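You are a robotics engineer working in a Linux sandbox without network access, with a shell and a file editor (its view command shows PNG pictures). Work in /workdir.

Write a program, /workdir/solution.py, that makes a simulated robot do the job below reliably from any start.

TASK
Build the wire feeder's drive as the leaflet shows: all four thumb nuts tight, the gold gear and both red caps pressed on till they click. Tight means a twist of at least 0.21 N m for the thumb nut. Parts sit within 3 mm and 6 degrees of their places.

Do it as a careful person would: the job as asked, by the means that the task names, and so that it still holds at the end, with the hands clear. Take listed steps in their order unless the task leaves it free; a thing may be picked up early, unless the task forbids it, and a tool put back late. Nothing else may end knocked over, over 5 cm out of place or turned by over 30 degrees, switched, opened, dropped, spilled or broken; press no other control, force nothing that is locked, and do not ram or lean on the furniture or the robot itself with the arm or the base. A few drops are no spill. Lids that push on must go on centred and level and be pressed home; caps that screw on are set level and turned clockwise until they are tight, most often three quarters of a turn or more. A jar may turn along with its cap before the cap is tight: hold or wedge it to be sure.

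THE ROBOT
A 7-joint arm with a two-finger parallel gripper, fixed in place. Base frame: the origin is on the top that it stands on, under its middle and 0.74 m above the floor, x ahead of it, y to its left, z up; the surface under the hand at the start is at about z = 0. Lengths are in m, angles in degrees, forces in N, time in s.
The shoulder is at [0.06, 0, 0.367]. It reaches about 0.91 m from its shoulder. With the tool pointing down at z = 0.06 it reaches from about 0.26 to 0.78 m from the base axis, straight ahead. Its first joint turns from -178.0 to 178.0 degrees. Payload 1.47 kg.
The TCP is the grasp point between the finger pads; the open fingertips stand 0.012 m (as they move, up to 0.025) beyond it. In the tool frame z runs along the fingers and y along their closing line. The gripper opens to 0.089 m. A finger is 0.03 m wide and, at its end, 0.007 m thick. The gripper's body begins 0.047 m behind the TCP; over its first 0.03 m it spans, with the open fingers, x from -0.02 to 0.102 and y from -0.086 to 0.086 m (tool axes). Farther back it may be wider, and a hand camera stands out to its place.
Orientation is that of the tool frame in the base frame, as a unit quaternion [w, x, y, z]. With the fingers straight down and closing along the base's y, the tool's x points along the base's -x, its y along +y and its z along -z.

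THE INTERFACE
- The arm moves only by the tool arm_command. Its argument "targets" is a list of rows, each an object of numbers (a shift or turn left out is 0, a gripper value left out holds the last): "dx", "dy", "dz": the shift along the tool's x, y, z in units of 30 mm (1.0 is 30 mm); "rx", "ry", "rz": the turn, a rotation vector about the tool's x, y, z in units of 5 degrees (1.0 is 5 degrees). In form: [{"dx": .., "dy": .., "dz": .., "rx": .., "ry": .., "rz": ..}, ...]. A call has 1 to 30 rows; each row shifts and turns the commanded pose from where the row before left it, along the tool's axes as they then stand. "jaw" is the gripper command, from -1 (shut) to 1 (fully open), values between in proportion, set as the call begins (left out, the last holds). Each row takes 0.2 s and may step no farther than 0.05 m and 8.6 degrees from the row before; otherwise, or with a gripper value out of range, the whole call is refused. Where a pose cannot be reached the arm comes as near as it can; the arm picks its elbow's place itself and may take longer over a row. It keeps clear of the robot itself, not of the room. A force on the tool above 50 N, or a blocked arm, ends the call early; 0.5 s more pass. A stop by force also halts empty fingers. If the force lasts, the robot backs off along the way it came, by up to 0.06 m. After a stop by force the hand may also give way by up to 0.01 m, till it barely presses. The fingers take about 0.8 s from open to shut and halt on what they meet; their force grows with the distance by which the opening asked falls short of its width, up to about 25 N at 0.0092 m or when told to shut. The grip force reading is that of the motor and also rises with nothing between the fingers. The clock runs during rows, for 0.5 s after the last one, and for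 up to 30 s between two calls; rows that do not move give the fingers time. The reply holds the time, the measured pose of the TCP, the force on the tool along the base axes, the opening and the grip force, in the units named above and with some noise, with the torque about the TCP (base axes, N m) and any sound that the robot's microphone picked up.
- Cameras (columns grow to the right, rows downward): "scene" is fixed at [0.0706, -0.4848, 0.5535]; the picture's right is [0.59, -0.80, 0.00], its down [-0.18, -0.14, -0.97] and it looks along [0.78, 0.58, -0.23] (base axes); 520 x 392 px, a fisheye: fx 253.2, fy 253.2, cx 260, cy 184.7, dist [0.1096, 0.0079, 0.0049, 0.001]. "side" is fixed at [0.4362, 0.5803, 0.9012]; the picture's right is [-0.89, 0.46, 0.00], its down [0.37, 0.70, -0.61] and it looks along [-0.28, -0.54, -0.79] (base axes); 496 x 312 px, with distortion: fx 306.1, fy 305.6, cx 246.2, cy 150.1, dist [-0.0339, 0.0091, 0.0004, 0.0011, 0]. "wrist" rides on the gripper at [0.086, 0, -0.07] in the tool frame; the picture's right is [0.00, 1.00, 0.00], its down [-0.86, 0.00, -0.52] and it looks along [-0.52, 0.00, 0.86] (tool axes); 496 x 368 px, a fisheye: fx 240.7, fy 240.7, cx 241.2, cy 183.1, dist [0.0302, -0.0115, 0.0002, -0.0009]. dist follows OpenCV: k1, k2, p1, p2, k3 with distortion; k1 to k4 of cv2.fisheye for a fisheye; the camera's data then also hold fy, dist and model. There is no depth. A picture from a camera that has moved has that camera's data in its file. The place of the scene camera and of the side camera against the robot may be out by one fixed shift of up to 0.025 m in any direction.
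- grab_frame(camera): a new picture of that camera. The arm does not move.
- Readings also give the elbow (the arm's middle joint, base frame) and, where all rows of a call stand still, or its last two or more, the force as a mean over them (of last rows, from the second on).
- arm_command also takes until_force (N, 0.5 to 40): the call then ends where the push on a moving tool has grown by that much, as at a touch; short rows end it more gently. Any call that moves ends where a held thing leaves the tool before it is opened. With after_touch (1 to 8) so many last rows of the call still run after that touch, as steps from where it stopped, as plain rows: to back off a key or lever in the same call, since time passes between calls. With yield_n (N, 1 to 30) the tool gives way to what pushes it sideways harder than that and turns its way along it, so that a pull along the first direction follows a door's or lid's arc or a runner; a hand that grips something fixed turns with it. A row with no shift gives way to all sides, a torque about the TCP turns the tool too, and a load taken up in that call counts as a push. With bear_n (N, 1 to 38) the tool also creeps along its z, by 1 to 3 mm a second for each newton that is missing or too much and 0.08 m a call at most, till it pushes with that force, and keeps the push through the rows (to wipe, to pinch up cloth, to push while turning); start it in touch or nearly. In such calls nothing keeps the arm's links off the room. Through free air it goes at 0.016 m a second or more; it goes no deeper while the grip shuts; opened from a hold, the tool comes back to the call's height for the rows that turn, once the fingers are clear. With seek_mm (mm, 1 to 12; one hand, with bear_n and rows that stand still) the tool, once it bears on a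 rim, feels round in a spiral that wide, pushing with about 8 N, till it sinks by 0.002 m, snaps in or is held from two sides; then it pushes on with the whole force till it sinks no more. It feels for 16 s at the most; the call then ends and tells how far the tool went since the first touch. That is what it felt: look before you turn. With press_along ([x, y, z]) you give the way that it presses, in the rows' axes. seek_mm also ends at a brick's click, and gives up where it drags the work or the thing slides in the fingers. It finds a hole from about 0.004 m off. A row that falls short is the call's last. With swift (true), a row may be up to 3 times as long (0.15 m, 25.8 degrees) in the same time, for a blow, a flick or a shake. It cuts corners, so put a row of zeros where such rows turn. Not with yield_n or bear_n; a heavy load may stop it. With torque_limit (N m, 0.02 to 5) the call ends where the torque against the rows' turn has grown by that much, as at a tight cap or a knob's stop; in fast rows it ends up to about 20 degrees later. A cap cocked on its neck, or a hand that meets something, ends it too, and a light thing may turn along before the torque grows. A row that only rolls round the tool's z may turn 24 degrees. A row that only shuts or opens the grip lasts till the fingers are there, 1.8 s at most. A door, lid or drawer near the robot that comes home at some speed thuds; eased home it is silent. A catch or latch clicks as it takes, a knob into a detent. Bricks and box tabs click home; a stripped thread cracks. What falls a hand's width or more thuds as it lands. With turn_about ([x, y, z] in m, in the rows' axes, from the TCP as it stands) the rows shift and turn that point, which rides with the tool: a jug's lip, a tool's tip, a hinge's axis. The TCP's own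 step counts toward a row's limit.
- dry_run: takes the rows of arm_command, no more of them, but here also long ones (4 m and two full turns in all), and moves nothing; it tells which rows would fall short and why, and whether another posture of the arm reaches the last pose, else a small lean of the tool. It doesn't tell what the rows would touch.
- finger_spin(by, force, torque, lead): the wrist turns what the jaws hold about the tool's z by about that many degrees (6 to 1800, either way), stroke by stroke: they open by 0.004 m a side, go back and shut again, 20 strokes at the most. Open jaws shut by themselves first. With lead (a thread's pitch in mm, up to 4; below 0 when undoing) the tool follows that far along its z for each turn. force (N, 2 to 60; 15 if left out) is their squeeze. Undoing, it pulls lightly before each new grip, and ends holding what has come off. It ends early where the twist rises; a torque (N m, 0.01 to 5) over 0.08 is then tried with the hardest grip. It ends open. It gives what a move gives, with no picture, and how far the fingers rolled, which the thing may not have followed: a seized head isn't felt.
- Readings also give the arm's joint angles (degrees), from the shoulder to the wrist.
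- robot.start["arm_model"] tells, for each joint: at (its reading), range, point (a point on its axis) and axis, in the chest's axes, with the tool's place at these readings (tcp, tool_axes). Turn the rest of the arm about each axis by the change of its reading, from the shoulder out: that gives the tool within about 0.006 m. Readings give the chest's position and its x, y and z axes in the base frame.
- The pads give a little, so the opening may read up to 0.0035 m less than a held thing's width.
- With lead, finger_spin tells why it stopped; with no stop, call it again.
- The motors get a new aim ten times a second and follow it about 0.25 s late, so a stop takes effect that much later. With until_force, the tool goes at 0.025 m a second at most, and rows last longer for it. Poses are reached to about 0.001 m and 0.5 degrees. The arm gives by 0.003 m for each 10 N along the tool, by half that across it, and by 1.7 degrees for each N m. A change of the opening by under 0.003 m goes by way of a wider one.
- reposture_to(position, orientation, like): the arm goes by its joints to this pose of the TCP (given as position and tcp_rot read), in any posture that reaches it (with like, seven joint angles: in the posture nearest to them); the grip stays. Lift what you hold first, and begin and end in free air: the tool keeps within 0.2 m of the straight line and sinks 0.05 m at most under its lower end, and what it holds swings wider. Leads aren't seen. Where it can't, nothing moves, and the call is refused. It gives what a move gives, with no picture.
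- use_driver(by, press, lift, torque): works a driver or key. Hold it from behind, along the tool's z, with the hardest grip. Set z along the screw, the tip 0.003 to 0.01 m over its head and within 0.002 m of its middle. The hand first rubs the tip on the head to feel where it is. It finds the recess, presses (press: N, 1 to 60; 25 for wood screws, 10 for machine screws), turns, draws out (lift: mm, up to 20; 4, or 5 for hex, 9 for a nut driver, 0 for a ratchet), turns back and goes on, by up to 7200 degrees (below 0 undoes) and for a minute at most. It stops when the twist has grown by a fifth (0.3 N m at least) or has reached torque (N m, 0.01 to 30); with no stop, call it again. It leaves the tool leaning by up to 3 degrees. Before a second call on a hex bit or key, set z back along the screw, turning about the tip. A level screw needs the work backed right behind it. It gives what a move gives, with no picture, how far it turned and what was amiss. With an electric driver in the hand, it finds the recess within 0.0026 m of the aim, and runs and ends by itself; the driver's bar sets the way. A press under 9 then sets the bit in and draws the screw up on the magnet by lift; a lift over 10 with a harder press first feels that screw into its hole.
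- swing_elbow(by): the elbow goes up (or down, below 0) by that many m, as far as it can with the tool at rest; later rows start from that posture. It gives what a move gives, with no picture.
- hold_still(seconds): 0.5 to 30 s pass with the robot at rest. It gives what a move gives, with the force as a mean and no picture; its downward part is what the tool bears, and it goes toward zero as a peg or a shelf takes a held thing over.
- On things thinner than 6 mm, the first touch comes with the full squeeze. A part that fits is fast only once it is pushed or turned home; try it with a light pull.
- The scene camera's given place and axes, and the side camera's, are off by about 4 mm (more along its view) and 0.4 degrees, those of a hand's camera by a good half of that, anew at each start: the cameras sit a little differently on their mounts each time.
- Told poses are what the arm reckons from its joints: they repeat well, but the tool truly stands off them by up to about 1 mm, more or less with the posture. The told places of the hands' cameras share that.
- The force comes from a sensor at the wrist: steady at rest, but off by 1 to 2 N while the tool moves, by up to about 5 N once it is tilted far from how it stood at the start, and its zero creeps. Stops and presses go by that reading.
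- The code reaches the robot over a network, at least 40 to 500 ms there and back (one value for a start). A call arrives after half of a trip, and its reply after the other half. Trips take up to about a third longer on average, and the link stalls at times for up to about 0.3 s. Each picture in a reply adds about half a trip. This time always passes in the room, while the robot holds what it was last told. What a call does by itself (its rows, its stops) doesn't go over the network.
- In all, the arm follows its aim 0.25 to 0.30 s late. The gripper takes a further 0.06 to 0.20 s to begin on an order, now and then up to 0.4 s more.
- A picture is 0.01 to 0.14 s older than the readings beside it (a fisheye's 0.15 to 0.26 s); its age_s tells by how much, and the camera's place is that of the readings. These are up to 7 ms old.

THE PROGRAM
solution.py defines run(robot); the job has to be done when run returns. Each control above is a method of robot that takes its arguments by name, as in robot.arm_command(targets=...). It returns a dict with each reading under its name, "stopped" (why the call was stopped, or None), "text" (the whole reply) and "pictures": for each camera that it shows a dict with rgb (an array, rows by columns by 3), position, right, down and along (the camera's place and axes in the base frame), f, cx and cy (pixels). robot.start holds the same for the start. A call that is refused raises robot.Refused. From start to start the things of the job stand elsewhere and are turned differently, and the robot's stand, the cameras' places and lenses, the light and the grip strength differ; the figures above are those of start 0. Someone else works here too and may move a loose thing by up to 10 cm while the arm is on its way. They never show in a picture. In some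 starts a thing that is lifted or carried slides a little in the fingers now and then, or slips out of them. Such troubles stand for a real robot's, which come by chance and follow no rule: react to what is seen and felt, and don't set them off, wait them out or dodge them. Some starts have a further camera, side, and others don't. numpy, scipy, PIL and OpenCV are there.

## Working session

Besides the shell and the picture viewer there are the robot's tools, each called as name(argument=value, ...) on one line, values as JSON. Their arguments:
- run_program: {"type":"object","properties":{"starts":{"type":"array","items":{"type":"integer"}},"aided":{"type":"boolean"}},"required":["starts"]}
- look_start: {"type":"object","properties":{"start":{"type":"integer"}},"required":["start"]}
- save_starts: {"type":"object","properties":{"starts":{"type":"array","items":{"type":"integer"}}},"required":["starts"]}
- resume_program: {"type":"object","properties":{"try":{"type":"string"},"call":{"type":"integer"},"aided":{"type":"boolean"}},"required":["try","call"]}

Start 0 reads:
time_s: 0.0
position: [0.3355, -0.2539, 0.3001]
tcp_rot: [0.0, -0.001, 1.0, 0.0]
force: [0.0, 0.0, 0.0]
wrist_torque: [0.0, 0.0, 0.0]
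finger_gap: 0.0888
gripper_force: 0.1
joint angles: [-48.3, -16.6, 5.3, 138.6, 1.8, 57.9, 135.8]
elbow: [0.041, 0.028, 0.6631]
chest position: [0.0001, -0.0, 0.3671]
chest axes: [[1.0, 0.0004, 0.0], [-0.0004, 1.0, 0.0], [0.0, 0.0, 1.0]]
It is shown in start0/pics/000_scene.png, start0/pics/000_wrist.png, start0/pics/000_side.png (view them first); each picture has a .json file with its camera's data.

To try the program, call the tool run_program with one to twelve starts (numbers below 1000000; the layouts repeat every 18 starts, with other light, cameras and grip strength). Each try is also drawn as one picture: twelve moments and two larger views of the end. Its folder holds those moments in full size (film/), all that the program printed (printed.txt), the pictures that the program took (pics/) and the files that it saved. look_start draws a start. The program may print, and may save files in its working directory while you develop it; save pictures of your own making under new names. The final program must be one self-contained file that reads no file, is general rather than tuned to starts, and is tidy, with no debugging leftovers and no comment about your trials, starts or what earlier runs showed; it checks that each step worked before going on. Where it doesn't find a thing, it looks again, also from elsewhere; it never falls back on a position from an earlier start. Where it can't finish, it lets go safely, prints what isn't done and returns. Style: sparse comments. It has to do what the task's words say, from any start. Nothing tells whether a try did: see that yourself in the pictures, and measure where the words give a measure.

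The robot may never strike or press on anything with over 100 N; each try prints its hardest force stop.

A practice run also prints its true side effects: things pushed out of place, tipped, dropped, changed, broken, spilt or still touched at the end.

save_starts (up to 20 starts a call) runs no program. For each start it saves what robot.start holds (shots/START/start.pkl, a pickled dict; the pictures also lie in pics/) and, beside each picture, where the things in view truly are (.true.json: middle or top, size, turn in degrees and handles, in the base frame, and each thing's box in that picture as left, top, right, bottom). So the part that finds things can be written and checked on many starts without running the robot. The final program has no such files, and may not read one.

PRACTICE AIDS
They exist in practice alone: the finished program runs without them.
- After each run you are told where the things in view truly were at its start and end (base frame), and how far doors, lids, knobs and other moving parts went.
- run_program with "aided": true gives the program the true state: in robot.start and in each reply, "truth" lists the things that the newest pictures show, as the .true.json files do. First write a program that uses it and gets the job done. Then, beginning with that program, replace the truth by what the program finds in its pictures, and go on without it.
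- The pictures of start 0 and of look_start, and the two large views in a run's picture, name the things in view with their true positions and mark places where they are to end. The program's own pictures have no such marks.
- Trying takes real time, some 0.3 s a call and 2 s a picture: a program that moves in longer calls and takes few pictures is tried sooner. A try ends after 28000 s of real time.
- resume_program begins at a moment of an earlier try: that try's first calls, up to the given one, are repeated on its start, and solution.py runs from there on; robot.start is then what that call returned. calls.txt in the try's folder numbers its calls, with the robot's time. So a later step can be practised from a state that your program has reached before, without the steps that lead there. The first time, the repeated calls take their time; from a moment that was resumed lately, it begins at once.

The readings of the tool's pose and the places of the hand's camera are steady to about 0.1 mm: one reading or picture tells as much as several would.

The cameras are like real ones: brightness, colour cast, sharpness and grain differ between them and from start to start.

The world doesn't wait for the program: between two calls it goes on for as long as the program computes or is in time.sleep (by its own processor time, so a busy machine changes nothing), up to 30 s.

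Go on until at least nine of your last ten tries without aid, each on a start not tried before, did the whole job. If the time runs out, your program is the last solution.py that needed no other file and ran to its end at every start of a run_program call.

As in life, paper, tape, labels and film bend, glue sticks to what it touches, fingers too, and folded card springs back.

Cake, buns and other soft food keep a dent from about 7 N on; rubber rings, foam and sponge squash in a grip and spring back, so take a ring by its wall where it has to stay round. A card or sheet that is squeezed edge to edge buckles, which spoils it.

```bash
cd /workdir; ls -laR . | head -50; for f in start0/pics/*.json; do echo $f; cat $f; echo; done; nproc; free -g; python3 -c "import cv2, scipy, numpy; print(cv2.__version__, scipy.__version__, numpy.__version__)"
```

```text
.:
total 16
drwxr-xr-x  4 agent agent 4096 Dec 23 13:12 .
drwxr-xr-x 22 root  root  4096 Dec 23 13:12 ..
drwxr-xr-x  2 agent agent 4096 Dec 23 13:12 pics
drwxr-xr-x  3 agent agent 4096 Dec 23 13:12 start0

./pics:
total 8
drwxr-xr-x 2 agent agent 4096 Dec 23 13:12 .
drwxr-xr-x 4 agent agent 4096 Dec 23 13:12 ..

./start0:
total 12
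drwxr-xr-x 3 agent agent 4096 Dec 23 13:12 .
drwxr-xr-x 4 agent agent 4096 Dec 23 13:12 ..
drwxr-xr-x 2 agent agent 4096 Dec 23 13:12 pics

./start0/pics:
total 860
drwxr-xr-x 2 agent agent   4096 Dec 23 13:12 .
drwxr-xr-x 3 agent agent   4096 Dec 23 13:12 ..
-rw-r--r-- 1 agent agent    270 Jan  1  1970 000_scene.json
-rw-r--r-- 1 agent agent 324095 Jan  1  1970 000_scene.png
-rw-r--r-- 1 agent agent    274 Jan  1  1970 000_side.json
-rw-r--r-- 1 agent agent 274639 Jan  1  1970 000_side.png
-rw-r--r-- 1 agent agent    273 Jan  1  1970 000_wrist.json
-rw-r--r-- 1 agent agent 253498 Jan  1  1970 000_wrist.png
start0/pics/000_scene.json
{"position": [0.0706, -0.4848, 0.5535], "right": [0.5948, -0.8038, 0.0], "down": [-0.1848, -0.1368, -0.9732], "along": [0.7823, 0.5789, -0.23], "f": 253.2, "cx": 260.0, "cy": 184.7, "fy": 253.2, "dist": [0.1096, 0.0079, 0.0049, 0.001], "model": "fisheye", "age_s": 0.25}
start0/pics/000_side.json
{"position": [0.4362, 0.5803, 0.9012], "right": [-0.8869, 0.462, 0.0], "down": [0.3669, 0.7043, -0.6078], "along": [-0.2808, -0.539, -0.7941], "f": 306.1, "cx": 246.2, "cy": 150.1, "fy": 305.6, "dist": [-0.0339, 0.0091, 0.0004, 0.0011, 0], "model": "radial", "age_s": 0.086}
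start0/pics/000_wrist.json
{"position": [0.2508, -0.2535, 0.371], "right": [-0.0012, 1.0, -0.0007], "down": [0.8565, 0.0014, 0.5161], "along": [0.5161, 0.0001, -0.8565], "f": 240.7, "cx": 241.2, "cy": 183.1, "fy": 240.7, "dist": [0.0302, -0.0115, 0.0002, -0.0009], "model": "fisheye", "age_s": 0.157}
2
               total        used        free      shared  buff/cache   available
Mem:               3           0           3           0           0           3
Swap:              0           0           0
4.12.0 1.16.1 2.3.5
```

View /workdir/start0/pics/000_scene.png

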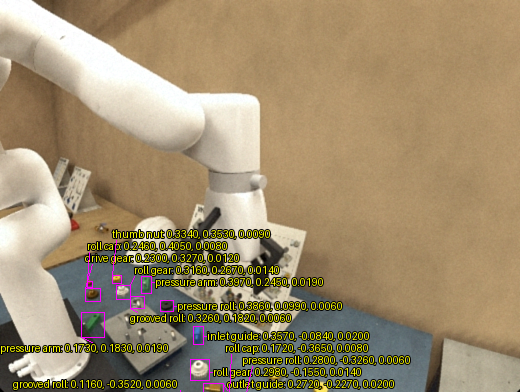

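View /workdir/start0/pics/000_wrist.png

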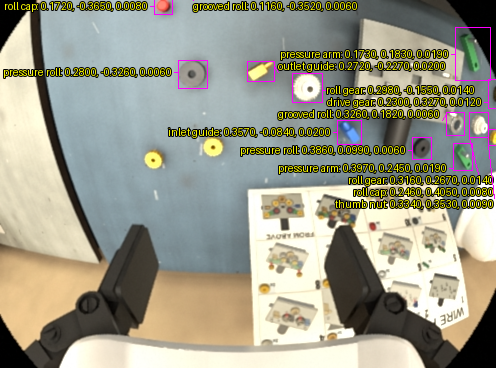

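View /workdir/start0/pics/000_side.png

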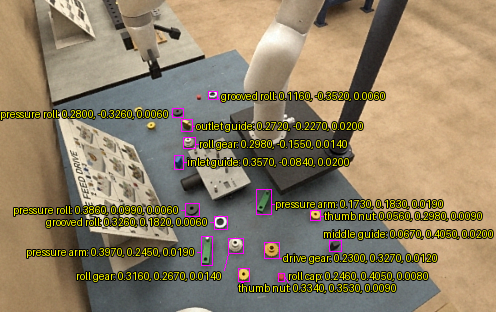

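save_starts(starts=[0,1,2,3,4,5,6,7,8,9,10,11,12,13,14,15,16,17])

```text
shots/0: start.pkl, pics/000_scene.true.json, pics/000_wrist.true.json, pics/000_side.true.json
shots/1: start.pkl, pics/000_scene.true.json, pics/000_wrist.true.json, pics/000_side.true.json
shots/2: start.pkl, pics/000_scene.true.json, pics/000_wrist.true.json, pics/000_side.true.json
shots/3: start.pkl, pics/000_scene.true.json, pics/000_wrist.true.json, pics/000_side.true.json
shots/4: start.pkl, pics/000_scene.true.json, pics/000_wrist.true.json, pics/000_side.true.json
shots/5: start.pkl, pics/000_scene.true.json, pics/000_wrist.true.json, pics/000_side.true.json
shots/6: start.pkl, pics/000_scene.true.json, pics/000_wrist.true.json, pics/000_side.true.json
shots/7: start.pkl, pics/000_scene.true.json, pics/000_wrist.true.json, pics/000_side.true.json
shots/8: start.pkl, pics/000_scene.true.json, pics/000_wrist.true.json, pics/000_side.true.json
shots/9: start.pkl, pics/000_scene.true.json, pics/000_wrist.true.json, pics/000_side.true.json
shots/10: start.pkl, pics/000_scene.true.json, pics/000_wrist.true.json, pics/000_side.true.json
shots/11: start.pkl, pics/000_scene.true.json, pics/000_wrist.true.json, pics/000_side.true.json
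shots/12: start.pkl, pics/000_scene.true.json, pics/000_wrist.true.json, pics/000_side.true.json
shots/13: start.pkl, pics/000_scene.true.json, pics/000_wrist.true.json, pics/000_side.true.json
shots/14: start.pkl, pics/000_scene.true.json, pics/000_wrist.true.json, pics/000_side.true.json
shots/15: start.pkl, pics/000_scene.true.json, pics/000_wrist.true.json, pics/000_side.true.json
shots/16: start.pkl, pics/000_scene.true.json, pics/000_wrist.true.json, pics/000_side.true.json
shots/17: start.pkl, pics/000_scene.true.json, pics/000_wrist.true.json, pics/000_side.true.json
```

look_start(start=0)

```text
time_s: 0.0
position: [0.3355, -0.2539, 0.3001]
tcp_rot: [0.0, -0.001, 1.0, 0.0]
force: [0.0, 0.0, 0.0]
wrist_torque: [0.0, 0.0, 0.0]
finger_gap: 0.0888
gripper_force: 0.1
joint angles: [-48.3, -16.6, 5.3, 138.6, 1.8, 57.9, 135.8]
elbow: [0.041, 0.028, 0.6631]
chest position: [0.0001, -0.0, 0.3671]
chest axes: [[1.0, 0.0004, 0.0], [-0.0004, 1.0, 0.0], [0.0, 0.0, 1.0]]
pictures: runs/002_start0/pics/000_scene.png, runs/002_start0/pics/000_wrist.png, runs/002_start0/pics/000_side.png
```

```bash
cd /workdir; ls -R shots/0 runs; for f in shots/0/pics/*.true.json; do echo $f; cat $f; echo; done; python3 -c "
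import pickle
d=pickle.load(open('shots/0/start.pkl','rb'))
for k,v in d.items():
    if k=='pictures':
        for c,p in v.items(): print(c,{a:(b if a!='rgb' else b.shape) for a,b in p.items()})
    else: print(k,v)
"
```

```text
runs:
002_start0

runs/002_start0:
pics

runs/002_start0/pics:
000_scene.json
000_scene.png
000_side.json
000_side.png
000_wrist.json
000_wrist.png

shots/0:
pics
start.pkl

shots/0/pics:
000_scene.json
000_scene.png
000_scene.true.json
000_side.json
000_side.png
000_side.true.json
000_wrist.json
000_wrist.png
000_wrist.true.json
shots/0/pics/000_scene.true.json
{"time_s": 0.0, "things": [{"name": "inlet guide", "centre": [0.357, -0.084, 0.02], "size": [0.036, 0.014, 0.04], "yaw": -138.0, "tilt": 0, "foot_top_z": [0.0, 0.04], "box": [193, 326, 203, 344]}, {"name": "middle guide", "centre": [0.067, 0.405, 0.02], "size": [0.02, 0.014, 0.04], "yaw": -7.0, "tilt": 0, "foot_top_z": [0.0, 0.04]}, {"name": "outlet guide", "centre": [0.272, -0.227, 0.02], "size": [0.036, 0.014, 0.04], "yaw": -57.0, "tilt": 0, "foot_top_z": [0.0, 0.04], "box": [203, 383, 223, 401]}, {"name": "roll gear", "centre": [0.316, 0.267, 0.014], "size": [0.04, 0.04, 0.028], "yaw": 176.0, "tilt": 0, "foot_top_z": [0.0, 0.028], "box": [116, 285, 130, 299]}, {"name": "grooved roll", "centre": [0.326, 0.182, 0.006], "size": [0.039, 0.039, 0.012], "yaw": 101.0, "tilt": 0, "foot_top_z": [0.0, 0.012], "box": [130, 296, 144, 308]}, {"name": "pressure arm", "centre": [0.397, 0.245, 0.019], "size": [0.074, 0.02, 0.038], "yaw": -121.0, "tilt": 0, "foot_top_z": [0.0, 0.038], "box": [141, 276, 151, 293]}, {"name": "pressure roll", "centre": [0.386, 0.099, 0.006], "size": [0.039, 0.039, 0.012], "yaw": 180.0, "tilt": 0, "foot_top_z": [0.0, 0.012], "box": [160, 300, 173, 311]}, {"name": "roll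 gear", "centre": [0.298, -0.155, 0.014], "size": [0.04, 0.04, 0.028], "yaw": 121.0, "tilt": 0, "foot_top_z": [0.0, 0.028], "box": [190, 359, 209, 380]}, {"name": "grooved roll", "centre": [0.116, -0.352, 0.006], "size": [0.039, 0.039, 0.012], "yaw": 38.0, "tilt": 0, "foot_top_z": [0.0, 0.012], "box": [184, 487, 216, 518]}, {"name": "pressure arm", "centre": [0.173, 0.183, 0.019], "size": [0.074, 0.02, 0.038], "yaw": -142.0, "tilt": 0, "foot_top_z": [0.0, 0.038], "box": [81, 312, 104, 337]}, {"name": "pressure roll", "centre": [0.28, -0.326, 0.006], "size": [0.039, 0.039, 0.012], "yaw": 127.0, "tilt": 0, "foot_top_z": [0.0, 0.012], "box": [242, 410, 263, 432]}, {"name": "drive gear", "centre": [0.23, 0.327, 0.012], "size": [0.04, 0.04, 0.024], "yaw": 43.0, "tilt": 0, "foot_top_z": [0.0, 0.024], "box": [85, 288, 100, 301]}, {"name": "roll cap", "centre": [0.246, 0.405, 0.008], "size": [0.018, 0.018, 0.015], "yaw": -13.0, "tilt": 0, "foot_top_z": [0.0, 0.015], "box": [87, 281, 92, 287]}, {"name": "thumb nut", "centre": [0.334, 0.353, 0.009], "size": [0.029, 0.029, 0.017], "yaw": 176.0, "tilt": 0, "foot_top_z": [0.0, 0.017], "box": [112, 275, 121, 283]}, {"name": "thumb nut", "centre": [0.056, 0.298, 0.009], "size": [0.029, 0.029, 0.017], "yaw": 131.0, "tilt": 0, "foot_top_z": [0.0, 0.017]}, {"name": "roll cap", "centre": [0.172, -0.365, 0.008], "size": [0.018, 0.018, 0.015], "yaw": -9.0, "tilt": 0, "foot_top_z": [0.0, 0.015], "box": [225, 473, 237, 487]}]}
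shots/0/pics/000_side.true.json
{"time_s": 0.0, "things": [{"name": "inlet guide", "centre": [0.357, -0.084, 0.02], "size": [0.036, 0.014, 0.04], "yaw": -138.0, "tilt": 0, "foot_top_z": [0.0, 0.04], "box": [174, 155, 183, 169]}, {"name": "middle guide", "centre": [0.067, 0.405, 0.02], "size": [0.02, 0.014, 0.04], "yaw": -7.0, "tilt": 0, "foot_top_z": [0.0, 0.04], "box": [329, 240, 341, 251]}, {"name": "outlet guide", "centre": [0.272, -0.227, 0.02], "size": [0.036, 0.014, 0.04], "yaw": -57.0, "tilt": 0, "foot_top_z": [0.0, 0.04], "box": [181, 119, 192, 131]}, {"name": "roll gear", "centre": [0.316, 0.267, 0.014], "size": [0.04, 0.04, 0.028], "yaw": 176.0, "tilt": 0, "foot_top_z": [0.0, 0.028], "box": [228, 238, 243, 253]}, {"name": "grooved roll", "centre": [0.326, 0.182, 0.006], "size": [0.039, 0.039, 0.012], "yaw": 101.0, "tilt": 0, "foot_top_z": [0.0, 0.012], "box": [214, 216, 227, 229]}, {"name": "pressure arm", "centre": [0.397, 0.245, 0.019], "size": [0.074, 0.02, 0.038], "yaw": -121.0, "tilt": 0, "foot_top_z": [0.0, 0.038], "box": [201, 236, 212, 265]}, {"name": "pressure roll", "centre": [0.386, 0.099, 0.006], "size": [0.039, 0.039, 0.012], "yaw": 180.0, "tilt": 0, "foot_top_z": [0.0, 0.012], "box": [185, 203, 199, 216]}, {"name": "roll gear", "centre": [0.298, -0.155, 0.014], "size": [0.04, 0.04, 0.028], "yaw": 121.0, "tilt": 0, "foot_top_z": [0.0, 0.028], "box": [183, 137, 195, 148]}, {"name": "grooved roll", "centre": [0.116, -0.352, 0.006], "size": [0.039, 0.039, 0.012], "yaw": 38.0, "tilt": 0, "foot_top_z": [0.0, 0.012], "box": [208, 91, 217, 99]}, {"name": "pressure arm", "centre": [0.173, 0.183, 0.019], "size": [0.074, 0.02, 0.038], "yaw": -142.0, "tilt": 0, "foot_top_z": [0.0, 0.038], "box": [256, 189, 271, 214]}, {"name": "pressure roll", "centre": [0.28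, -0.326, 0.006], "size": [0.039, 0.039, 0.012], "yaw": 127.0, "tilt": 0, "foot_top_z": [0.0, 0.012], "box": [172, 108, 183, 117]}, {"name": "drive gear", "centre": [0.23, 0.327, 0.012], "size": [0.04, 0.04, 0.024], "yaw": 43.0, "tilt": 0, "foot_top_z": [0.0, 0.024], "box": [264, 242, 279, 258]}, {"name": "roll cap", "centre": [0.246, 0.405, 0.008], "size": [0.018, 0.018, 0.015], "yaw": -13.0, "tilt": 0, "foot_top_z": [0.0, 0.015], "box": [278, 273, 284, 281]}, {"name": "thumb nut", "centre": [0.334, 0.353, 0.009], "size": [0.029, 0.029, 0.017], "yaw": 176.0, "tilt": 0, "foot_top_z": [0.0, 0.017], "box": [238, 268, 249, 281]}, {"name": "thumb nut", "centre": [0.056, 0.298, 0.009], "size": [0.029, 0.029, 0.017], "yaw": 131.0, "tilt": 0, "foot_top_z": [0.0, 0.017], "box": [310, 210, 320, 220]}, {"name": "roll cap", "centre": [0.172, -0.365, 0.008], "size": [0.018, 0.018, 0.015], "yaw": -9.0, "tilt": 0, "foot_top_z": [0.0, 0.015]}]}
shots/0/pics/000_wrist.true.json
{"time_s": 0.0, "things": [{"name": "inlet guide", "centre": [0.357, -0.084, 0.02], "size": [0.036, 0.014, 0.04], "yaw": -138.0, "tilt": 0, "foot_top_z": [0.0, 0.04], "box": [337, 120, 361, 144]}, {"name": "middle guide", "centre": [0.067, 0.405, 0.02], "size": [0.02, 0.014, 0.04], "yaw": -7.0, "tilt": 0, "foot_top_z": [0.0, 0.04]}, {"name": "outlet guide", "centre": [0.272, -0.227, 0.02], "size": [0.036, 0.014, 0.04], "yaw": -57.0, "tilt": 0, "foot_top_z": [0.0, 0.04], "box": [247, 61, 274, 81]}, {"name": "roll gear", "centre": [0.316, 0.267, 0.014], "size": [0.04, 0.04, 0.028], "yaw": 176.0, "tilt": 0, "foot_top_z": [0.0, 0.028], "box": [469, 112, 488, 137]}, {"name": "grooved roll", "centre": [0.326, 0.182, 0.006], "size": [0.039, 0.039, 0.012], "yaw": 101.0, "tilt": 0, "foot_top_z": [0.0, 0.012], "box": [446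, 112, 464, 135]}, {"name": "pressure arm", "centre": [0.397, 0.245, 0.019], "size": [0.074, 0.02, 0.038], "yaw": -121.0, "tilt": 0, "foot_top_z": [0.0, 0.038], "box": [453, 143, 472, 170]}, {"name": "pressure roll", "centre": [0.386, 0.099, 0.006], "size": [0.039, 0.039, 0.012], "yaw": 180.0, "tilt": 0, "foot_top_z": [0.0, 0.012], "box": [412, 137, 431, 159]}, {"name": "roll gear", "centre": [0.298, -0.155, 0.014], "size": [0.04, 0.04, 0.028], "yaw": 121.0, "tilt": 0, "foot_top_z": [0.0, 0.028], "box": [292, 73, 322, 102]}, {"name": "grooved roll", "centre": [0.116, -0.352, 0.006], "size": [0.039, 0.039, 0.012], "yaw": 38.0, "tilt": 0, "foot_top_z": [0.0, 0.012], "box": [154, -45, 189, -15]}, {"name": "pressure arm", "centre": [0.173, 0.183, 0.019], "size": [0.074, 0.02, 0.038], "yaw": -142.0, "tilt": 0, "foot_top_z": [0.0, 0.038], "box": [455, 27, 490, 80]}, {"name": "pressure roll", "centre": [0.28, -0.326, 0.006], "size": [0.039, 0.039, 0.012], "yaw": 127.0, "tilt": 0, "foot_top_z": [0.0, 0.012], "box": [178, 60, 207, 88]}, {"name": "drive gear", "centre": [0.23, 0.327, 0.012], "size": [0.04, 0.04, 0.024], "yaw": 43.0, "tilt": 0, "foot_top_z": [0.0, 0.024], "box": [488, 79, 509, 108]}, {"name": "roll cap", "centre": [0.246, 0.405, 0.008], "size": [0.018, 0.018, 0.015], "yaw": -13.0, "tilt": 0, "foot_top_z": [0.0, 0.015], "box": [506, 100, 513, 111]}, {"name": "thumb nut", "centre": [0.334, 0.353, 0.009], "size": [0.029, 0.029, 0.017], "yaw": 176.0, "tilt": 0, "foot_top_z": [0.0, 0.017], "box": [488, 129, 500, 145]}, {"name": "thumb nut", "centre": [0.056, 0.298, 0.009], "size": [0.029, 0.029, 0.017], "yaw": 131.0, "tilt": 0, "foot_top_z": [0.0, 0.017]}, {"name": "roll cap", "centre": [0.172, -0.365, 0.008], "size": [0.018, 0.018, 0.015], "yaw": -9.0, "tilt": 0, "foot_top_z":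 [0.0, 0.015], "box": [154, -2, 172, 14]}]}
stopped None
text time_s: 0.0
position: [0.3355, -0.2539, 0.3001]
tcp_rot: [0.0, -0.001, 1.0, 0.0]
force: [0.0, 0.0, 0.0]
wrist_torque: [0.0, 0.0, 0.0]
finger_gap: 0.0888
gripper_force: 0.1
joint angles: [-48.3, -16.6, 5.3, 138.6, 1.8, 57.9, 135.8]
elbow: [0.041, 0.028, 0.6631]
chest position: [0.0001, -0.0, 0.3671]
chest axes: [[1.0, 0.0004, 0.0], [-0.0004, 1.0, 0.0], [0.0, 0.0, 1.0]]
time_s 0.0
position [0.3355, -0.2539, 0.3001]
tcp_rot [0.0, -0.001, 1.0, 0.0]
force [0.0, 0.0, 0.0]
wrist_torque [0.0, 0.0, 0.0]
finger_gap 0.0888
gripper_force 0.1
joint angles [-48.3, -16.6, 5.3, 138.6, 1.8, 57.9, 135.8]
elbow [0.041, 0.028, 0.6631]
chest position [0.0001, -0.0, 0.3671]
chest axes [[1.0, 0.0004, 0.0], [-0.0004, 1.0, 0.0], [0.0, 0.0, 1.0]]
scene {'position': array([ 0.0706, -0.4848,  0.5535]), 'right': array([ 0.5948, -0.8038,  0.    ]), 'down': array([-0.1848, -0.1368, -0.9732]), 'along': array([ 0.7823,  0.5789, -0.23  ]), 'f': 253.2, 'cx': 260.0, 'cy': 184.7, 'fy': 253.2, 'dist': array([0.1096, 0.0079, 0.0049, 0.001 ]), 'model': 'fisheye', 'age_s': 0.25, 'rgb': (392, 520, 3)}
wrist {'position': array([ 0.2508, -0.2535,  0.371 ]), 'right': array([-1.2e-03,  1.0e+00, -7.0e-04]), 'down': array([0.8565, 0.0014, 0.5161]), 'along': array([ 5.161e-01,  1.000e-04, -8.565e-01]), 'f': 240.7, 'cx': 241.2, 'cy': 183.1, 'fy': 240.7, 'dist': array([ 0.0302, -0.0115,  0.0002, -0.0009]), 'model': 'fisheye', 'age_s': 0.157, 'rgb': (368, 496, 3)}
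side {'position': array([0.4362, 0.5803, 0.9012]), 'right': array([-0.8869,  0.462 ,  0.    ]), 'down': array([ 0.3669,  0.7043, -0.6078]), 'along': array([-0.2808, -0.539 , -0.7941]), 'f': 306.1, 'cx': 246.2, 'cy': 150.1, 'fy': 305.6, 'dist': array([-0.0339,  0.0091,  0.0004,  0.0011,  0.    ]), 'model': 'radial', 'age_s': 0.086, 'rgb': (312, 496, 3)}
arm_model {'at': [-48.33, -16.59, 5.33, 138.57, 1.79, 57.95, 135.79], 'range': [[-175.0, 175.0], [-116.0, 118.0], [-175.0, 175.0], [-3.0, 181.0], [-175.0, 175.0], [-95.0, 178.0], [-175.0, 175.0]], 'point': [[0.06, 0.0, 0.0], [0.06, 0.0, 0.0], [0.0044, 0.0625, 0.2808], [0.0413, 0.0283, 0.2958], [0.2808, -0.2009, 0.1798], [0.2808, -0.2009, 0.1798], [0.3353, -0.2539, 0.0828]], 'axis': [[0.0, 0.0, 1.0], [0.747, 0.6648, 0.0], [-0.1898, 0.2133, 0.9584], [0.6845, 0.7285, -0.0265], [0.6081, -0.5907, -0.5304], [0.6968, 0.7173, -0.0001], [0.0002, -0.0003, -1.0]], 'slides': [False, False, False, False, False, False, False], 'tcp': [0.3353, -0.2539, -0.067], 'tool_axes': [[-1.0, -0.0008, -0.0002], [-0.0008, 1.0, -0.0003], [0.0002, -0.0003, -1.0]]}
```

```bash
cd /workdir; cat > mont.py <<'E'
import sys, cv2, numpy as np
def mont(files, out, cols, scale=1.0):
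    ims=[cv2.imread(f) if isinstance(f,str) else f for f in files]
    ims=[cv2.resize(i,None,fx=scale,fy=scale,interpolation=cv2.INTER_CUBIC if scale>1 else cv2.INTER_AREA) for i in ims]
    h=max(i.shape[0] for i in ims); w=max(i.shape[1] for i in ims)
    rows=(len(ims)+cols-1)//cols
    M=np.zeros((rows*h,cols*w,3),np.uint8)
    for k,i in enumerate(ims):
        M[k//cols*h:k//cols*h+i.shape[0],k%cols*w:k%cols*w+i.shape[1]]=i
    cv2.imwrite(out,M)
if __name__=='__main__':
    mont(sys.argv[4:],sys.argv[1],int(sys.argv[2]),float(sys.argv[3]))
E
python3 mont.py pics/m_side.png 3 1.2 shots/{0..8}/pics/000_side.png; python3 mont.py pics/m_wrist.png 3 1.2 shots/{0..8}/pics/000_wrist.png
python3 -c "
import pickle
for s in range(18):
    d=pickle.load(open(f'shots/{s}/start.pkl','rb'))
    w=d['pictures']['wrist']
    print(s,d['position'],d['tcp_rot'],d['joint angles'],d['chest position'],w['f'],w['cx'],w['cy'],w['rgb'].shape,w['dist'],w['position'],list(d['pictures']))
"
```

```text
0 [0.3355, -0.2539, 0.3001] [0.0, -0.001, 1.0, 0.0] [-48.3, -16.6, 5.3, 138.6, 1.8, 57.9, 135.8] [0.0001, -0.0, 0.3671] 240.7 241.2 183.1 (368, 496, 3) [ 0.0302 -0.0115  0.0002 -0.0009] [ 0.2508 -0.2535  0.371 ] ['scene', 'wrist', 'side']
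1 [0.351, -0.319, 0.3226] [0.0, 0.0, 1.0, 0.0] [-51.3, -6.7, 3.5, 125.1, 0.5, 61.6, 132.1] [-0.0002, 0.0001, 0.3671] 240.7 241.2 183.1 (368, 496, 3) [ 0.0302 -0.0115  0.0002 -0.0009] [ 0.2662 -0.3186  0.3934] ['scene', 'wrist', 'side']
2 [0.4282, -0.201, 0.3638] [0.0, 0.0, 1.0, 0.001] [-59.7, -12.4, 28.6, 122.3, 6.4, 68.8, 146.0] [0.0001, -0.0, 0.3671] 240.7 241.2 183.1 (368, 496, 3) [ 0.0302 -0.0115  0.0002 -0.0009] [ 0.3433 -0.2016  0.4347] ['scene', 'wrist', 'side']
3 [0.3722, 0.1232, 0.2849] [0.001, 0.001, 1.0, 0.0] [66.3, -31.6, -41.5, 146.1, -23.5, 60.7, -138.7] [-0.0, 0.0, 0.3671] 240.7 241.2 183.1 (368, 496, 3) [ 0.0302 -0.0115  0.0002 -0.0009] [0.285  0.1225 0.3552] ['scene', 'wrist', 'side']
4 [0.4557, -0.0817, 0.2952] [0.0, -0.001, 1.0, 0.0] [-100.5, -54.3, 71.3, 129.3, 51.3, 80.4, 127.5] [0.0001, -0.0001, 0.367] 240.7 241.2 183.1 (368, 496, 3) [ 0.0302 -0.0115  0.0002 -0.0009] [ 0.371  -0.0821  0.3659] ['scene', 'wrist', 'side']
5 [0.2315, 0.3981, 0.3596] [0.0, -0.001, 1.0, 0.0] [60.2, -8.1, 6.2, 120.3, 0.9, 67.8, -114.1] [0.0, -0.0002, 0.367] 240.7 241.2 183.1 (368, 496, 3) [ 0.0302 -0.0115  0.0002 -0.0009] [0.1455 0.3985 0.4302] ['scene', 'wrist', 'side']
6 [0.3879, 0.1408, 0.3195] [0.0, -0.001, 1.0, -0.001] [73.2, -30.5, -44.0, 138.4, -22.8, 66.3, -137.1] [0.0001, 0.0, 0.367] 240.7 241.2 183.1 (368, 496, 3) [ 0.0302 -0.0115  0.0002 -0.0009] [0.3019 0.1402 0.3906] ['scene', 'wrist', 'side']
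7 [0.3778, 0.1041, 0.3565] [0.0, 0.0, 1.0, 0.0] [65.0, -36.6, -38.1, 137.2, -22.5, 74.3, -140.8] [-0.0, -0.0001, 0.367] 240.7 241.2 183.1 (368, 496, 3) [ 0.0302 -0.0115  0.0002 -0.0009] [0.2913 0.1044 0.4274] ['scene', 'wrist', 'side']
8 [0.4055, -0.2229, 0.3557] [0.0, 0.0, 1.0, 0.0] [-41.6, -12.3, 8.1, 125.1, 1.9, 67.1, 145.6] [-0.0001, 0.0001, 0.3671] 240.7 241.2 183.1 (368, 496, 3) [ 0.0302 -0.0115  0.0002 -0.0009] [ 0.3198 -0.2222  0.4265] ['scene', 'wrist', 'side']
9 [0.4859, 0.0003, 0.3634] [0.0, 0.0, 1.0, 0.0] [85.2, -38.2, -68.1, 118.9, -35.7, 79.8, -150.4] [0.0002, -0.0001, 0.367] 240.7 241.2 183.1 (368, 496, 3) [ 0.0302 -0.0115  0.0002 -0.0009] [0.401  0.0009 0.4341] ['scene', 'wrist', 'side']
10 [0.4587, -0.0609, 0.3304] [-0.001, 0.0, 1.0, 0.001] [-96.4, -52.4, 67.2, 125.9, 47.2, 83.9, 132.3] [-0.0003, 0.0, 0.3671] 240.7 241.2 183.1 (368, 496, 3) [ 0.0302 -0.0115  0.0002 -0.0009] [ 0.3721 -0.0612  0.4012] ['scene', 'wrist', 'side']
11 [0.3293, 0.3479, 0.3311] [0.0, -0.001, 1.0, 0.0] [46.4, -5.7, 5.7, 122.6, 0.7, 63.0, -128.3] [-0.0, 0.0, 0.367] 240.7 241.2 183.1 (368, 496, 3) [ 0.0302 -0.0115  0.0002 -0.0009] [0.2441 0.3484 0.4018] ['scene', 'wrist', 'side']
12 [0.0564, 0.38, 0.37] [0.0, 0.0, 1.0, 0.0] [79.5, -19.0, 9.8, 128.7, 3.3, 70.1, -92.5] [0.0, -0.0, 0.3672] 240.7 241.2 183.1 (368, 496, 3) [ 0.0302 -0.0115  0.0002 -0.0009] [-0.0287  0.3797  0.4409] ['scene', 'wrist', 'side']
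13 [0.4565, 0.0617, 0.3679] [0.001, 0.0, 1.0, -0.001] [88.3, -40.9, -62.0, 122.9, -35.9, 81.2, -140.2] [-0.0, 0.0001, 0.3671] 240.7 241.2 183.1 (368, 496, 3) [ 0.0302 -0.0115  0.0002 -0.0009] [0.3715 0.0612 0.4384] ['scene', 'wrist', 'side']
14 [0.3205, -0.3426, 0.3375] [0.0, 0.0, 1.0, 0.0] [-56.3, -7.7, 3.4, 123.6, 0.5, 64.1, 126.9] [0.0, 0.0001, 0.3669] 240.7 241.2 183.1 (368, 496, 3) [ 0.0302 -0.0115  0.0002 -0.0009] [ 0.2349 -0.3432  0.4085] ['scene', 'wrist', 'side']
15 [0.3784, 0.3352, 0.2913] [0.0, 0.001, 1.0, 0.0] [40.8, 0.9, 5.7, 122.1, -0.1, 57.1, -133.4] [-0.0001, 0.0, 0.367] 240.7 241.2 183.1 (368, 496, 3) [ 0.0302 -0.0115  0.0002 -0.0009] [0.2934 0.3356 0.362 ] ['scene', 'wrist', 'side']
16 [0.3235, -0.3221, 0.3222] [0.0, 0.0, 1.0, 0.0] [-54.9, -9.8, 4.0, 128.3, 0.8, 61.4, 128.7] [0.0001, 0.0, 0.3671] 240.7 241.2 183.1 (368, 496, 3) [ 0.0302 -0.0115  0.0002 -0.0009] [ 0.2385 -0.3218  0.3927] ['scene', 'wrist', 'side']
17 [0.4756, 0.1247, 0.2958] [0.0, 0.0, 1.0, 0.0] [108.0, -42.9, -77.5, 124.4, -44.0, 73.0, -129.4] [0.0002, 0.0, 0.3669] 240.7 241.2 183.1 (368, 496, 3) [ 0.0302 -0.0115  0.0002 -0.0009] [0.3899 0.124  0.3666] ['scene', 'wrist', 'side']
```

View /workdir/pics/m_side.png

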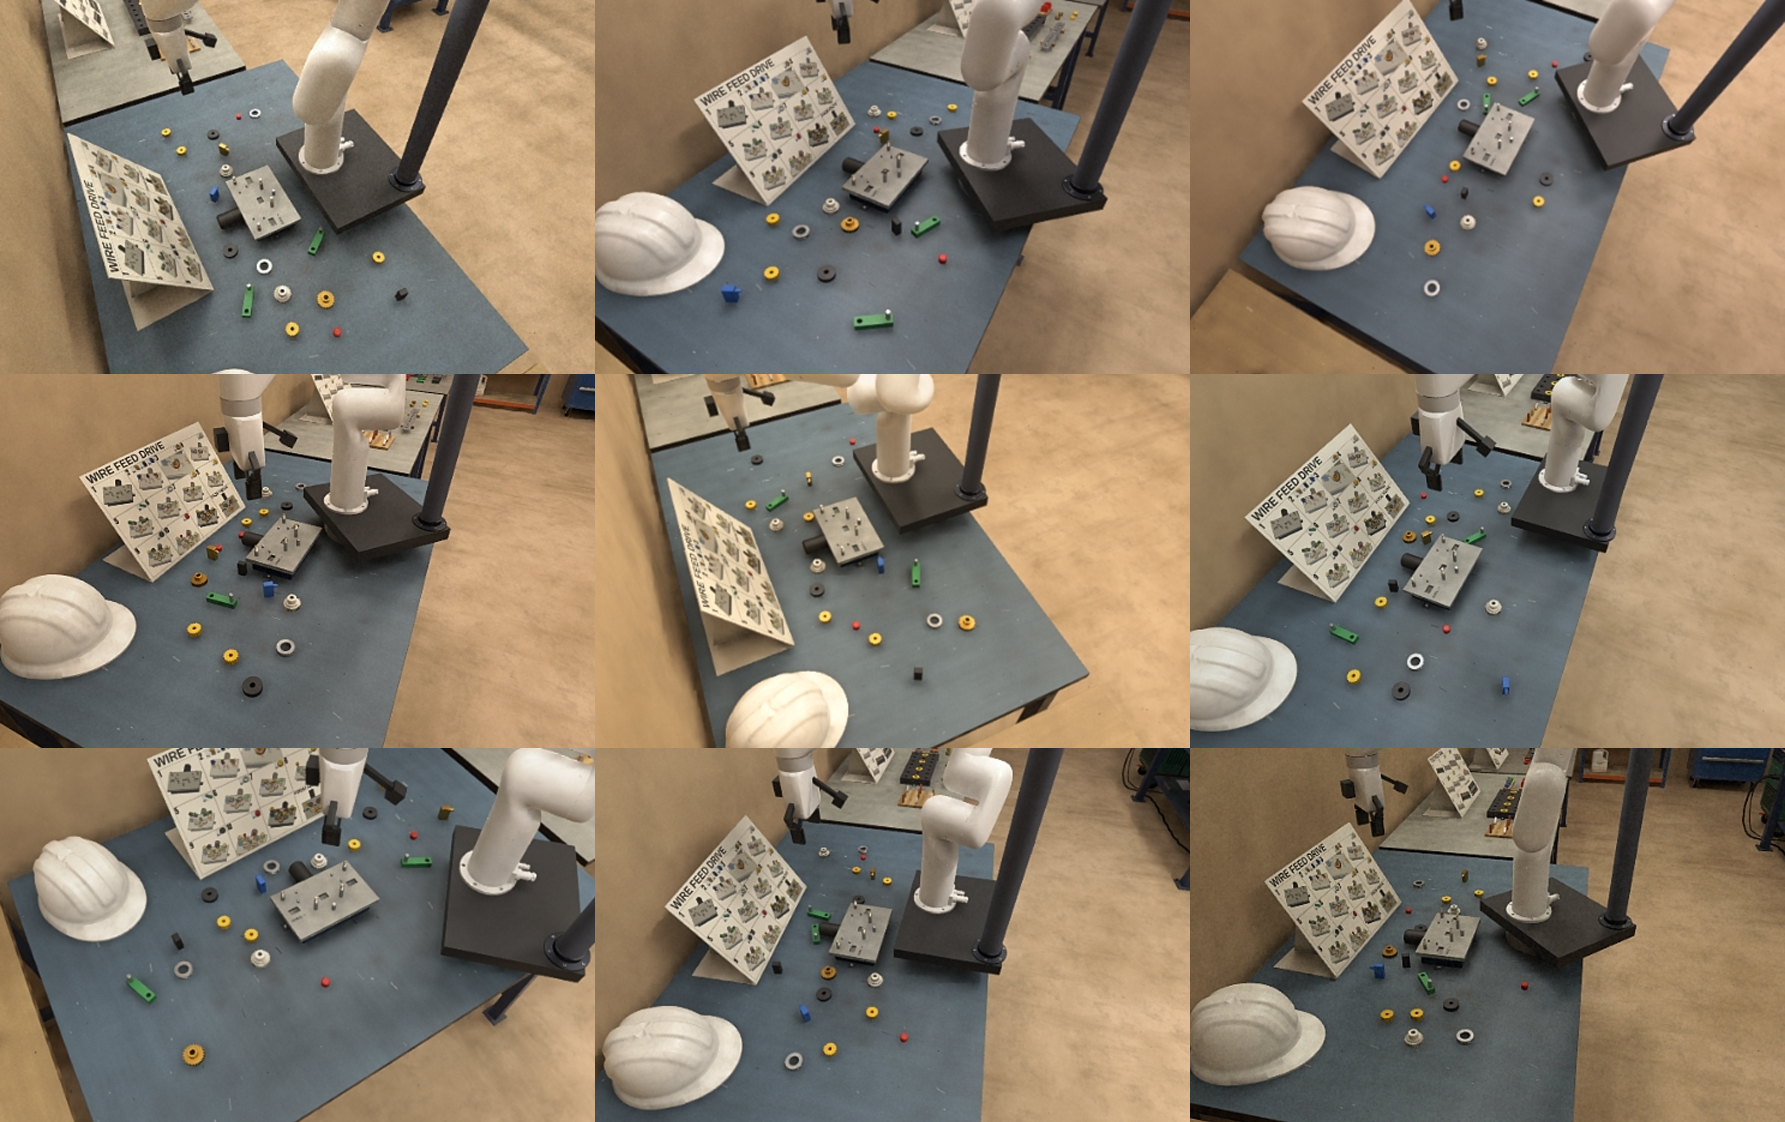

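View /workdir/pics/m_wrist.png

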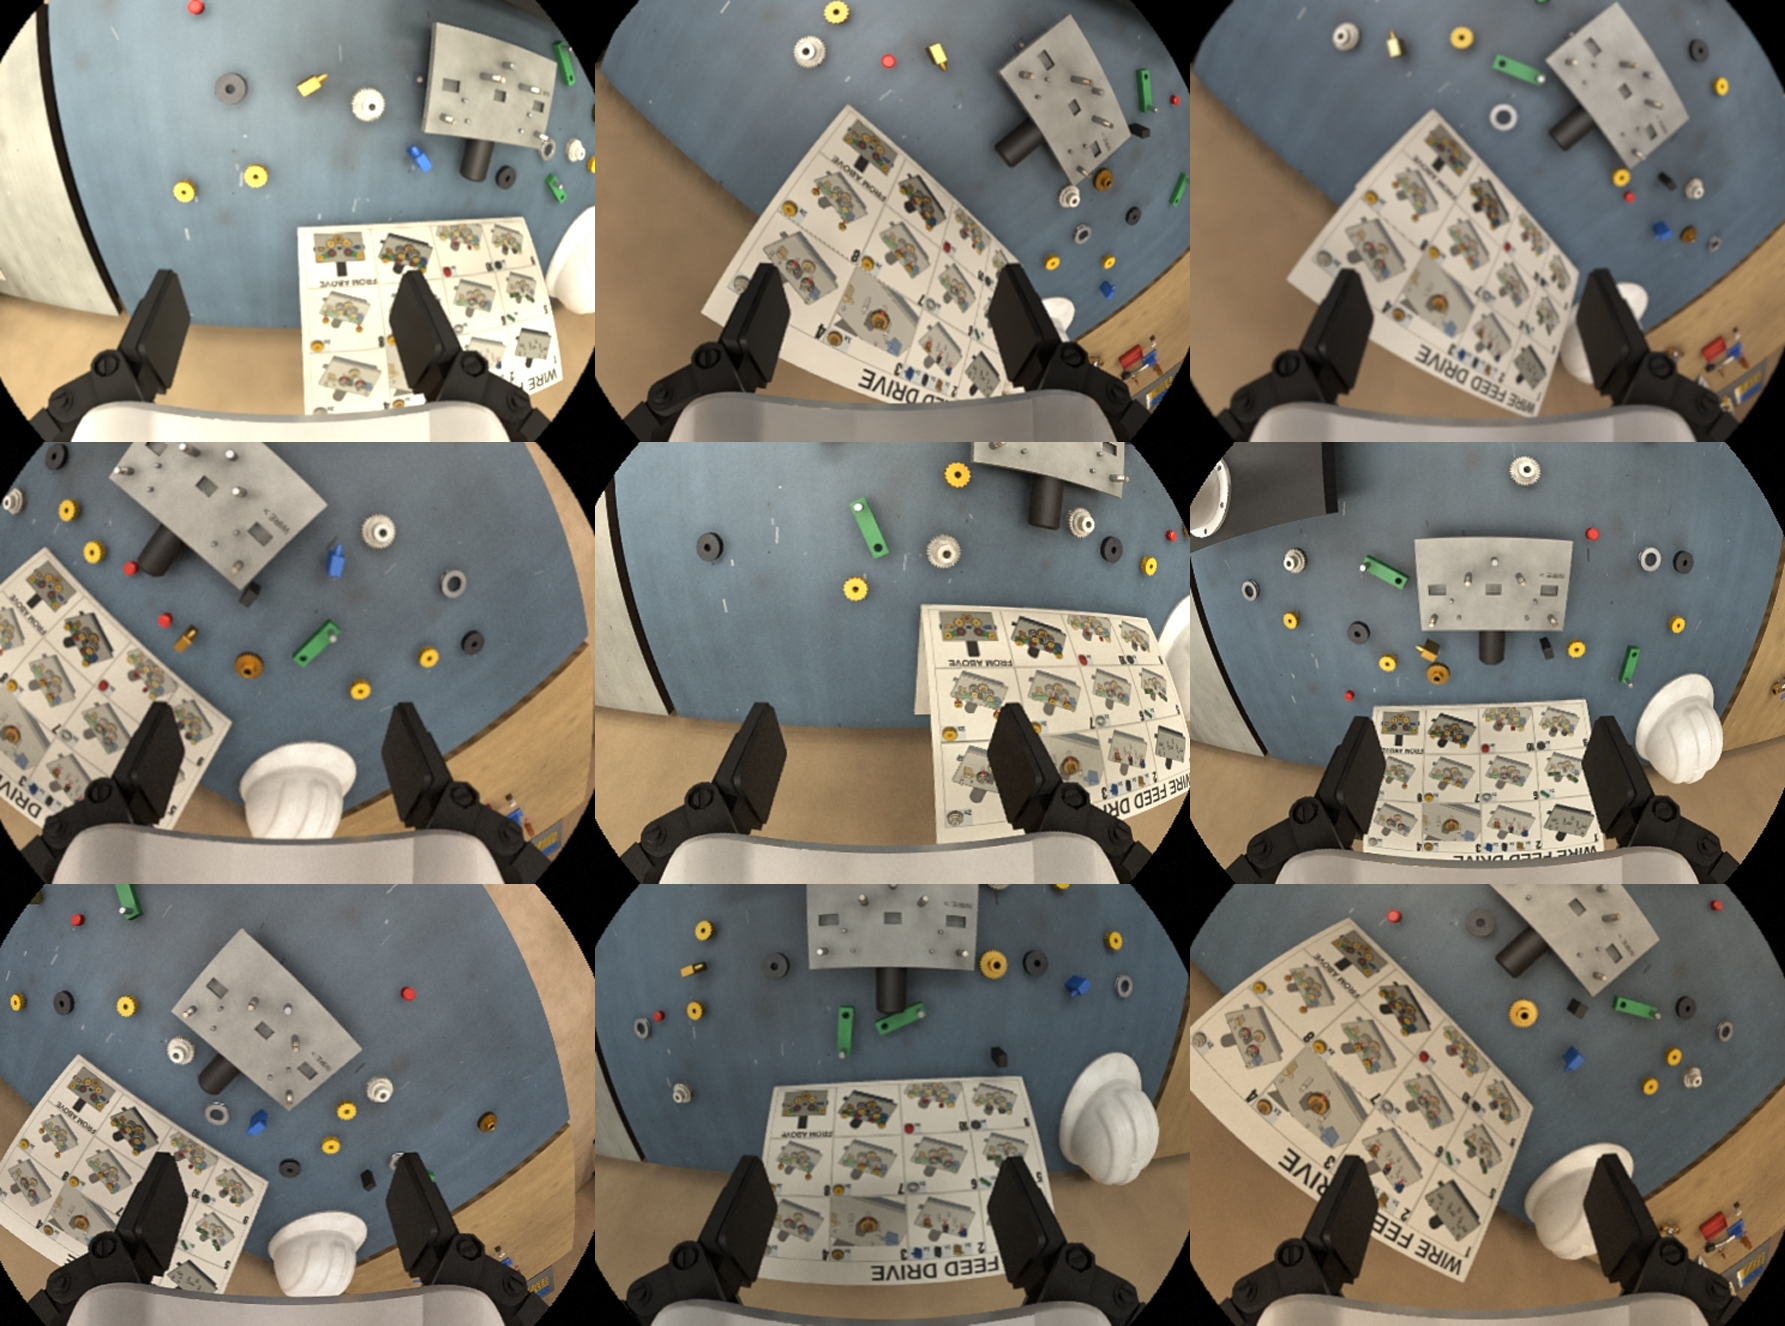

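```bash
cd /workdir; python3 mont.py pics/m_side.png 3 1.0 shots/{9..17}/pics/000_side.png;python3 mont.py pics/m_scene.png 6 0.6 shots/{0..17}/pics/000_scene.png
python3 -c "
import json,numpy as np
for s in range(18):
    T={}
    for c in ['scene','side','wrist']:
        for t in json.load(open(f'shots/{s}/pics/000_{c}.true.json'))['things']:
            T[(t['name'],tuple(t['centre']))]=t
    P=np.array([t['centre'] for t in T.values()])
    r=np.hypot(P[:,0],P[:,1]); a=np.degrees(np.arctan2(P[:,1],P[:,0]))
    D=np.linalg.norm(P[:,None,:2]-P[None,:,:2],axis=2)+np.eye(len(P))
    print(s,len(T),'r',r.min().round(3),r.max().round(3),'a',a.min().round(),a.max().round(),'mind',D.min().round(3),set(t['tilt'] for t in T.values()), set(k for t in T.values() for k in t))
print(set((t['name'],tuple(t['size'])) for t in T.values()))
"
```

```text
0 16 r 0.252 0.486 a -72.0 81.0 mind 0.057 {0} {'foot_top_z', 'box', 'size', 'name', 'tilt', 'yaw', 'centre'}
1 16 r 0.269 0.704 a -78.0 41.0 mind 0.061 {0} {'foot_top_z', 'box', 'size', 'name', 'tilt', 'yaw', 'centre'}
2 16 r 0.224 0.758 a -101.0 34.0 mind 0.049 {0} {'foot_top_z', 'box', 'size', 'name', 'tilt', 'yaw', 'centre'}
3 16 r 0.259 0.621 a -76.0 43.0 mind 0.041 {0} {'foot_top_z', 'box', 'size', 'name', 'tilt', 'yaw', 'centre'}
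4 16 r 0.261 0.637 a -72.0 81.0 mind 0.064 {0} {'foot_top_z', 'box', 'size', 'name', 'tilt', 'yaw', 'centre'}
5 16 r 0.224 0.819 a -7.0 91.0 mind 0.055 {0} {'foot_top_z', 'box', 'size', 'name', 'tilt', 'yaw', 'centre'}
6 16 r 0.221 0.841 a -60.0 42.0 mind 0.061 {0} {'foot_top_z', 'box', 'size', 'name', 'tilt', 'yaw', 'centre'}
7 16 r 0.314 0.601 a -42.0 80.0 mind 0.054 {0} {'foot_top_z', 'box', 'size', 'name', 'tilt', 'yaw', 'centre'}
8 16 r 0.236 0.544 a -89.0 40.0 mind 0.069 {0} {'foot_top_z', 'box', 'size', 'name', 'tilt', 'yaw', 'centre'}
9 16 r 0.295 0.596 a -105.0 29.0 mind 0.049 {0} {'foot_top_z', 'box', 'size', 'name', 'tilt', 'yaw', 'centre'}
10 16 r 0.196 0.633 a -86.0 34.0 mind 0.052 {0} {'foot_top_z', 'box', 'size', 'name', 'tilt', 'yaw', 'centre'}
11 16 r 0.226 0.663 a -31.0 85.0 mind 0.047 {0} {'foot_top_z', 'box', 'size', 'name', 'tilt', 'yaw', 'centre'}
12 16 r 0.259 0.754 a -30.0 84.0 mind 0.078 {0} {'foot_top_z', 'box', 'size', 'name', 'tilt', 'yaw', 'centre'}
13 16 r 0.267 0.724 a -87.0 36.0 mind 0.057 {0} {'foot_top_z', 'box', 'size', 'name', 'tilt', 'yaw', 'centre'}
14 16 r 0.236 0.583 a -92.0 37.0 mind 0.053 {0} {'foot_top_z', 'box', 'size', 'name', 'tilt', 'yaw', 'centre'}
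15 16 r 0.213 0.825 a 16.0 78.0 mind 0.056 {0} {'foot_top_z', 'box', 'size', 'name', 'tilt', 'yaw', 'centre'}
16 16 r 0.241 0.638 a -99.0 33.0 mind 0.064 {0} {'foot_top_z', 'box', 'size', 'name', 'tilt', 'yaw', 'centre'}
17 16 r 0.265 0.551 a -49.0 79.0 mind 0.048 {0} {'foot_top_z', 'box', 'size', 'name', 'tilt', 'yaw', 'centre'}
{('middle guide', (0.02, 0.014, 0.04)), ('roll gear', (0.04, 0.04, 0.028)), ('pressure roll', (0.039, 0.039, 0.012)), ('thumb nut', (0.029, 0.029, 0.017)), ('inlet guide', (0.036, 0.014, 0.04)), ('grooved roll', (0.039, 0.039, 0.012)), ('drive gear', (0.04, 0.04, 0.024)), ('roll cap', (0.018, 0.018, 0.015)), ('pressure arm', (0.074, 0.02, 0.038)), ('outlet guide', (0.036, 0.014, 0.04))}
```

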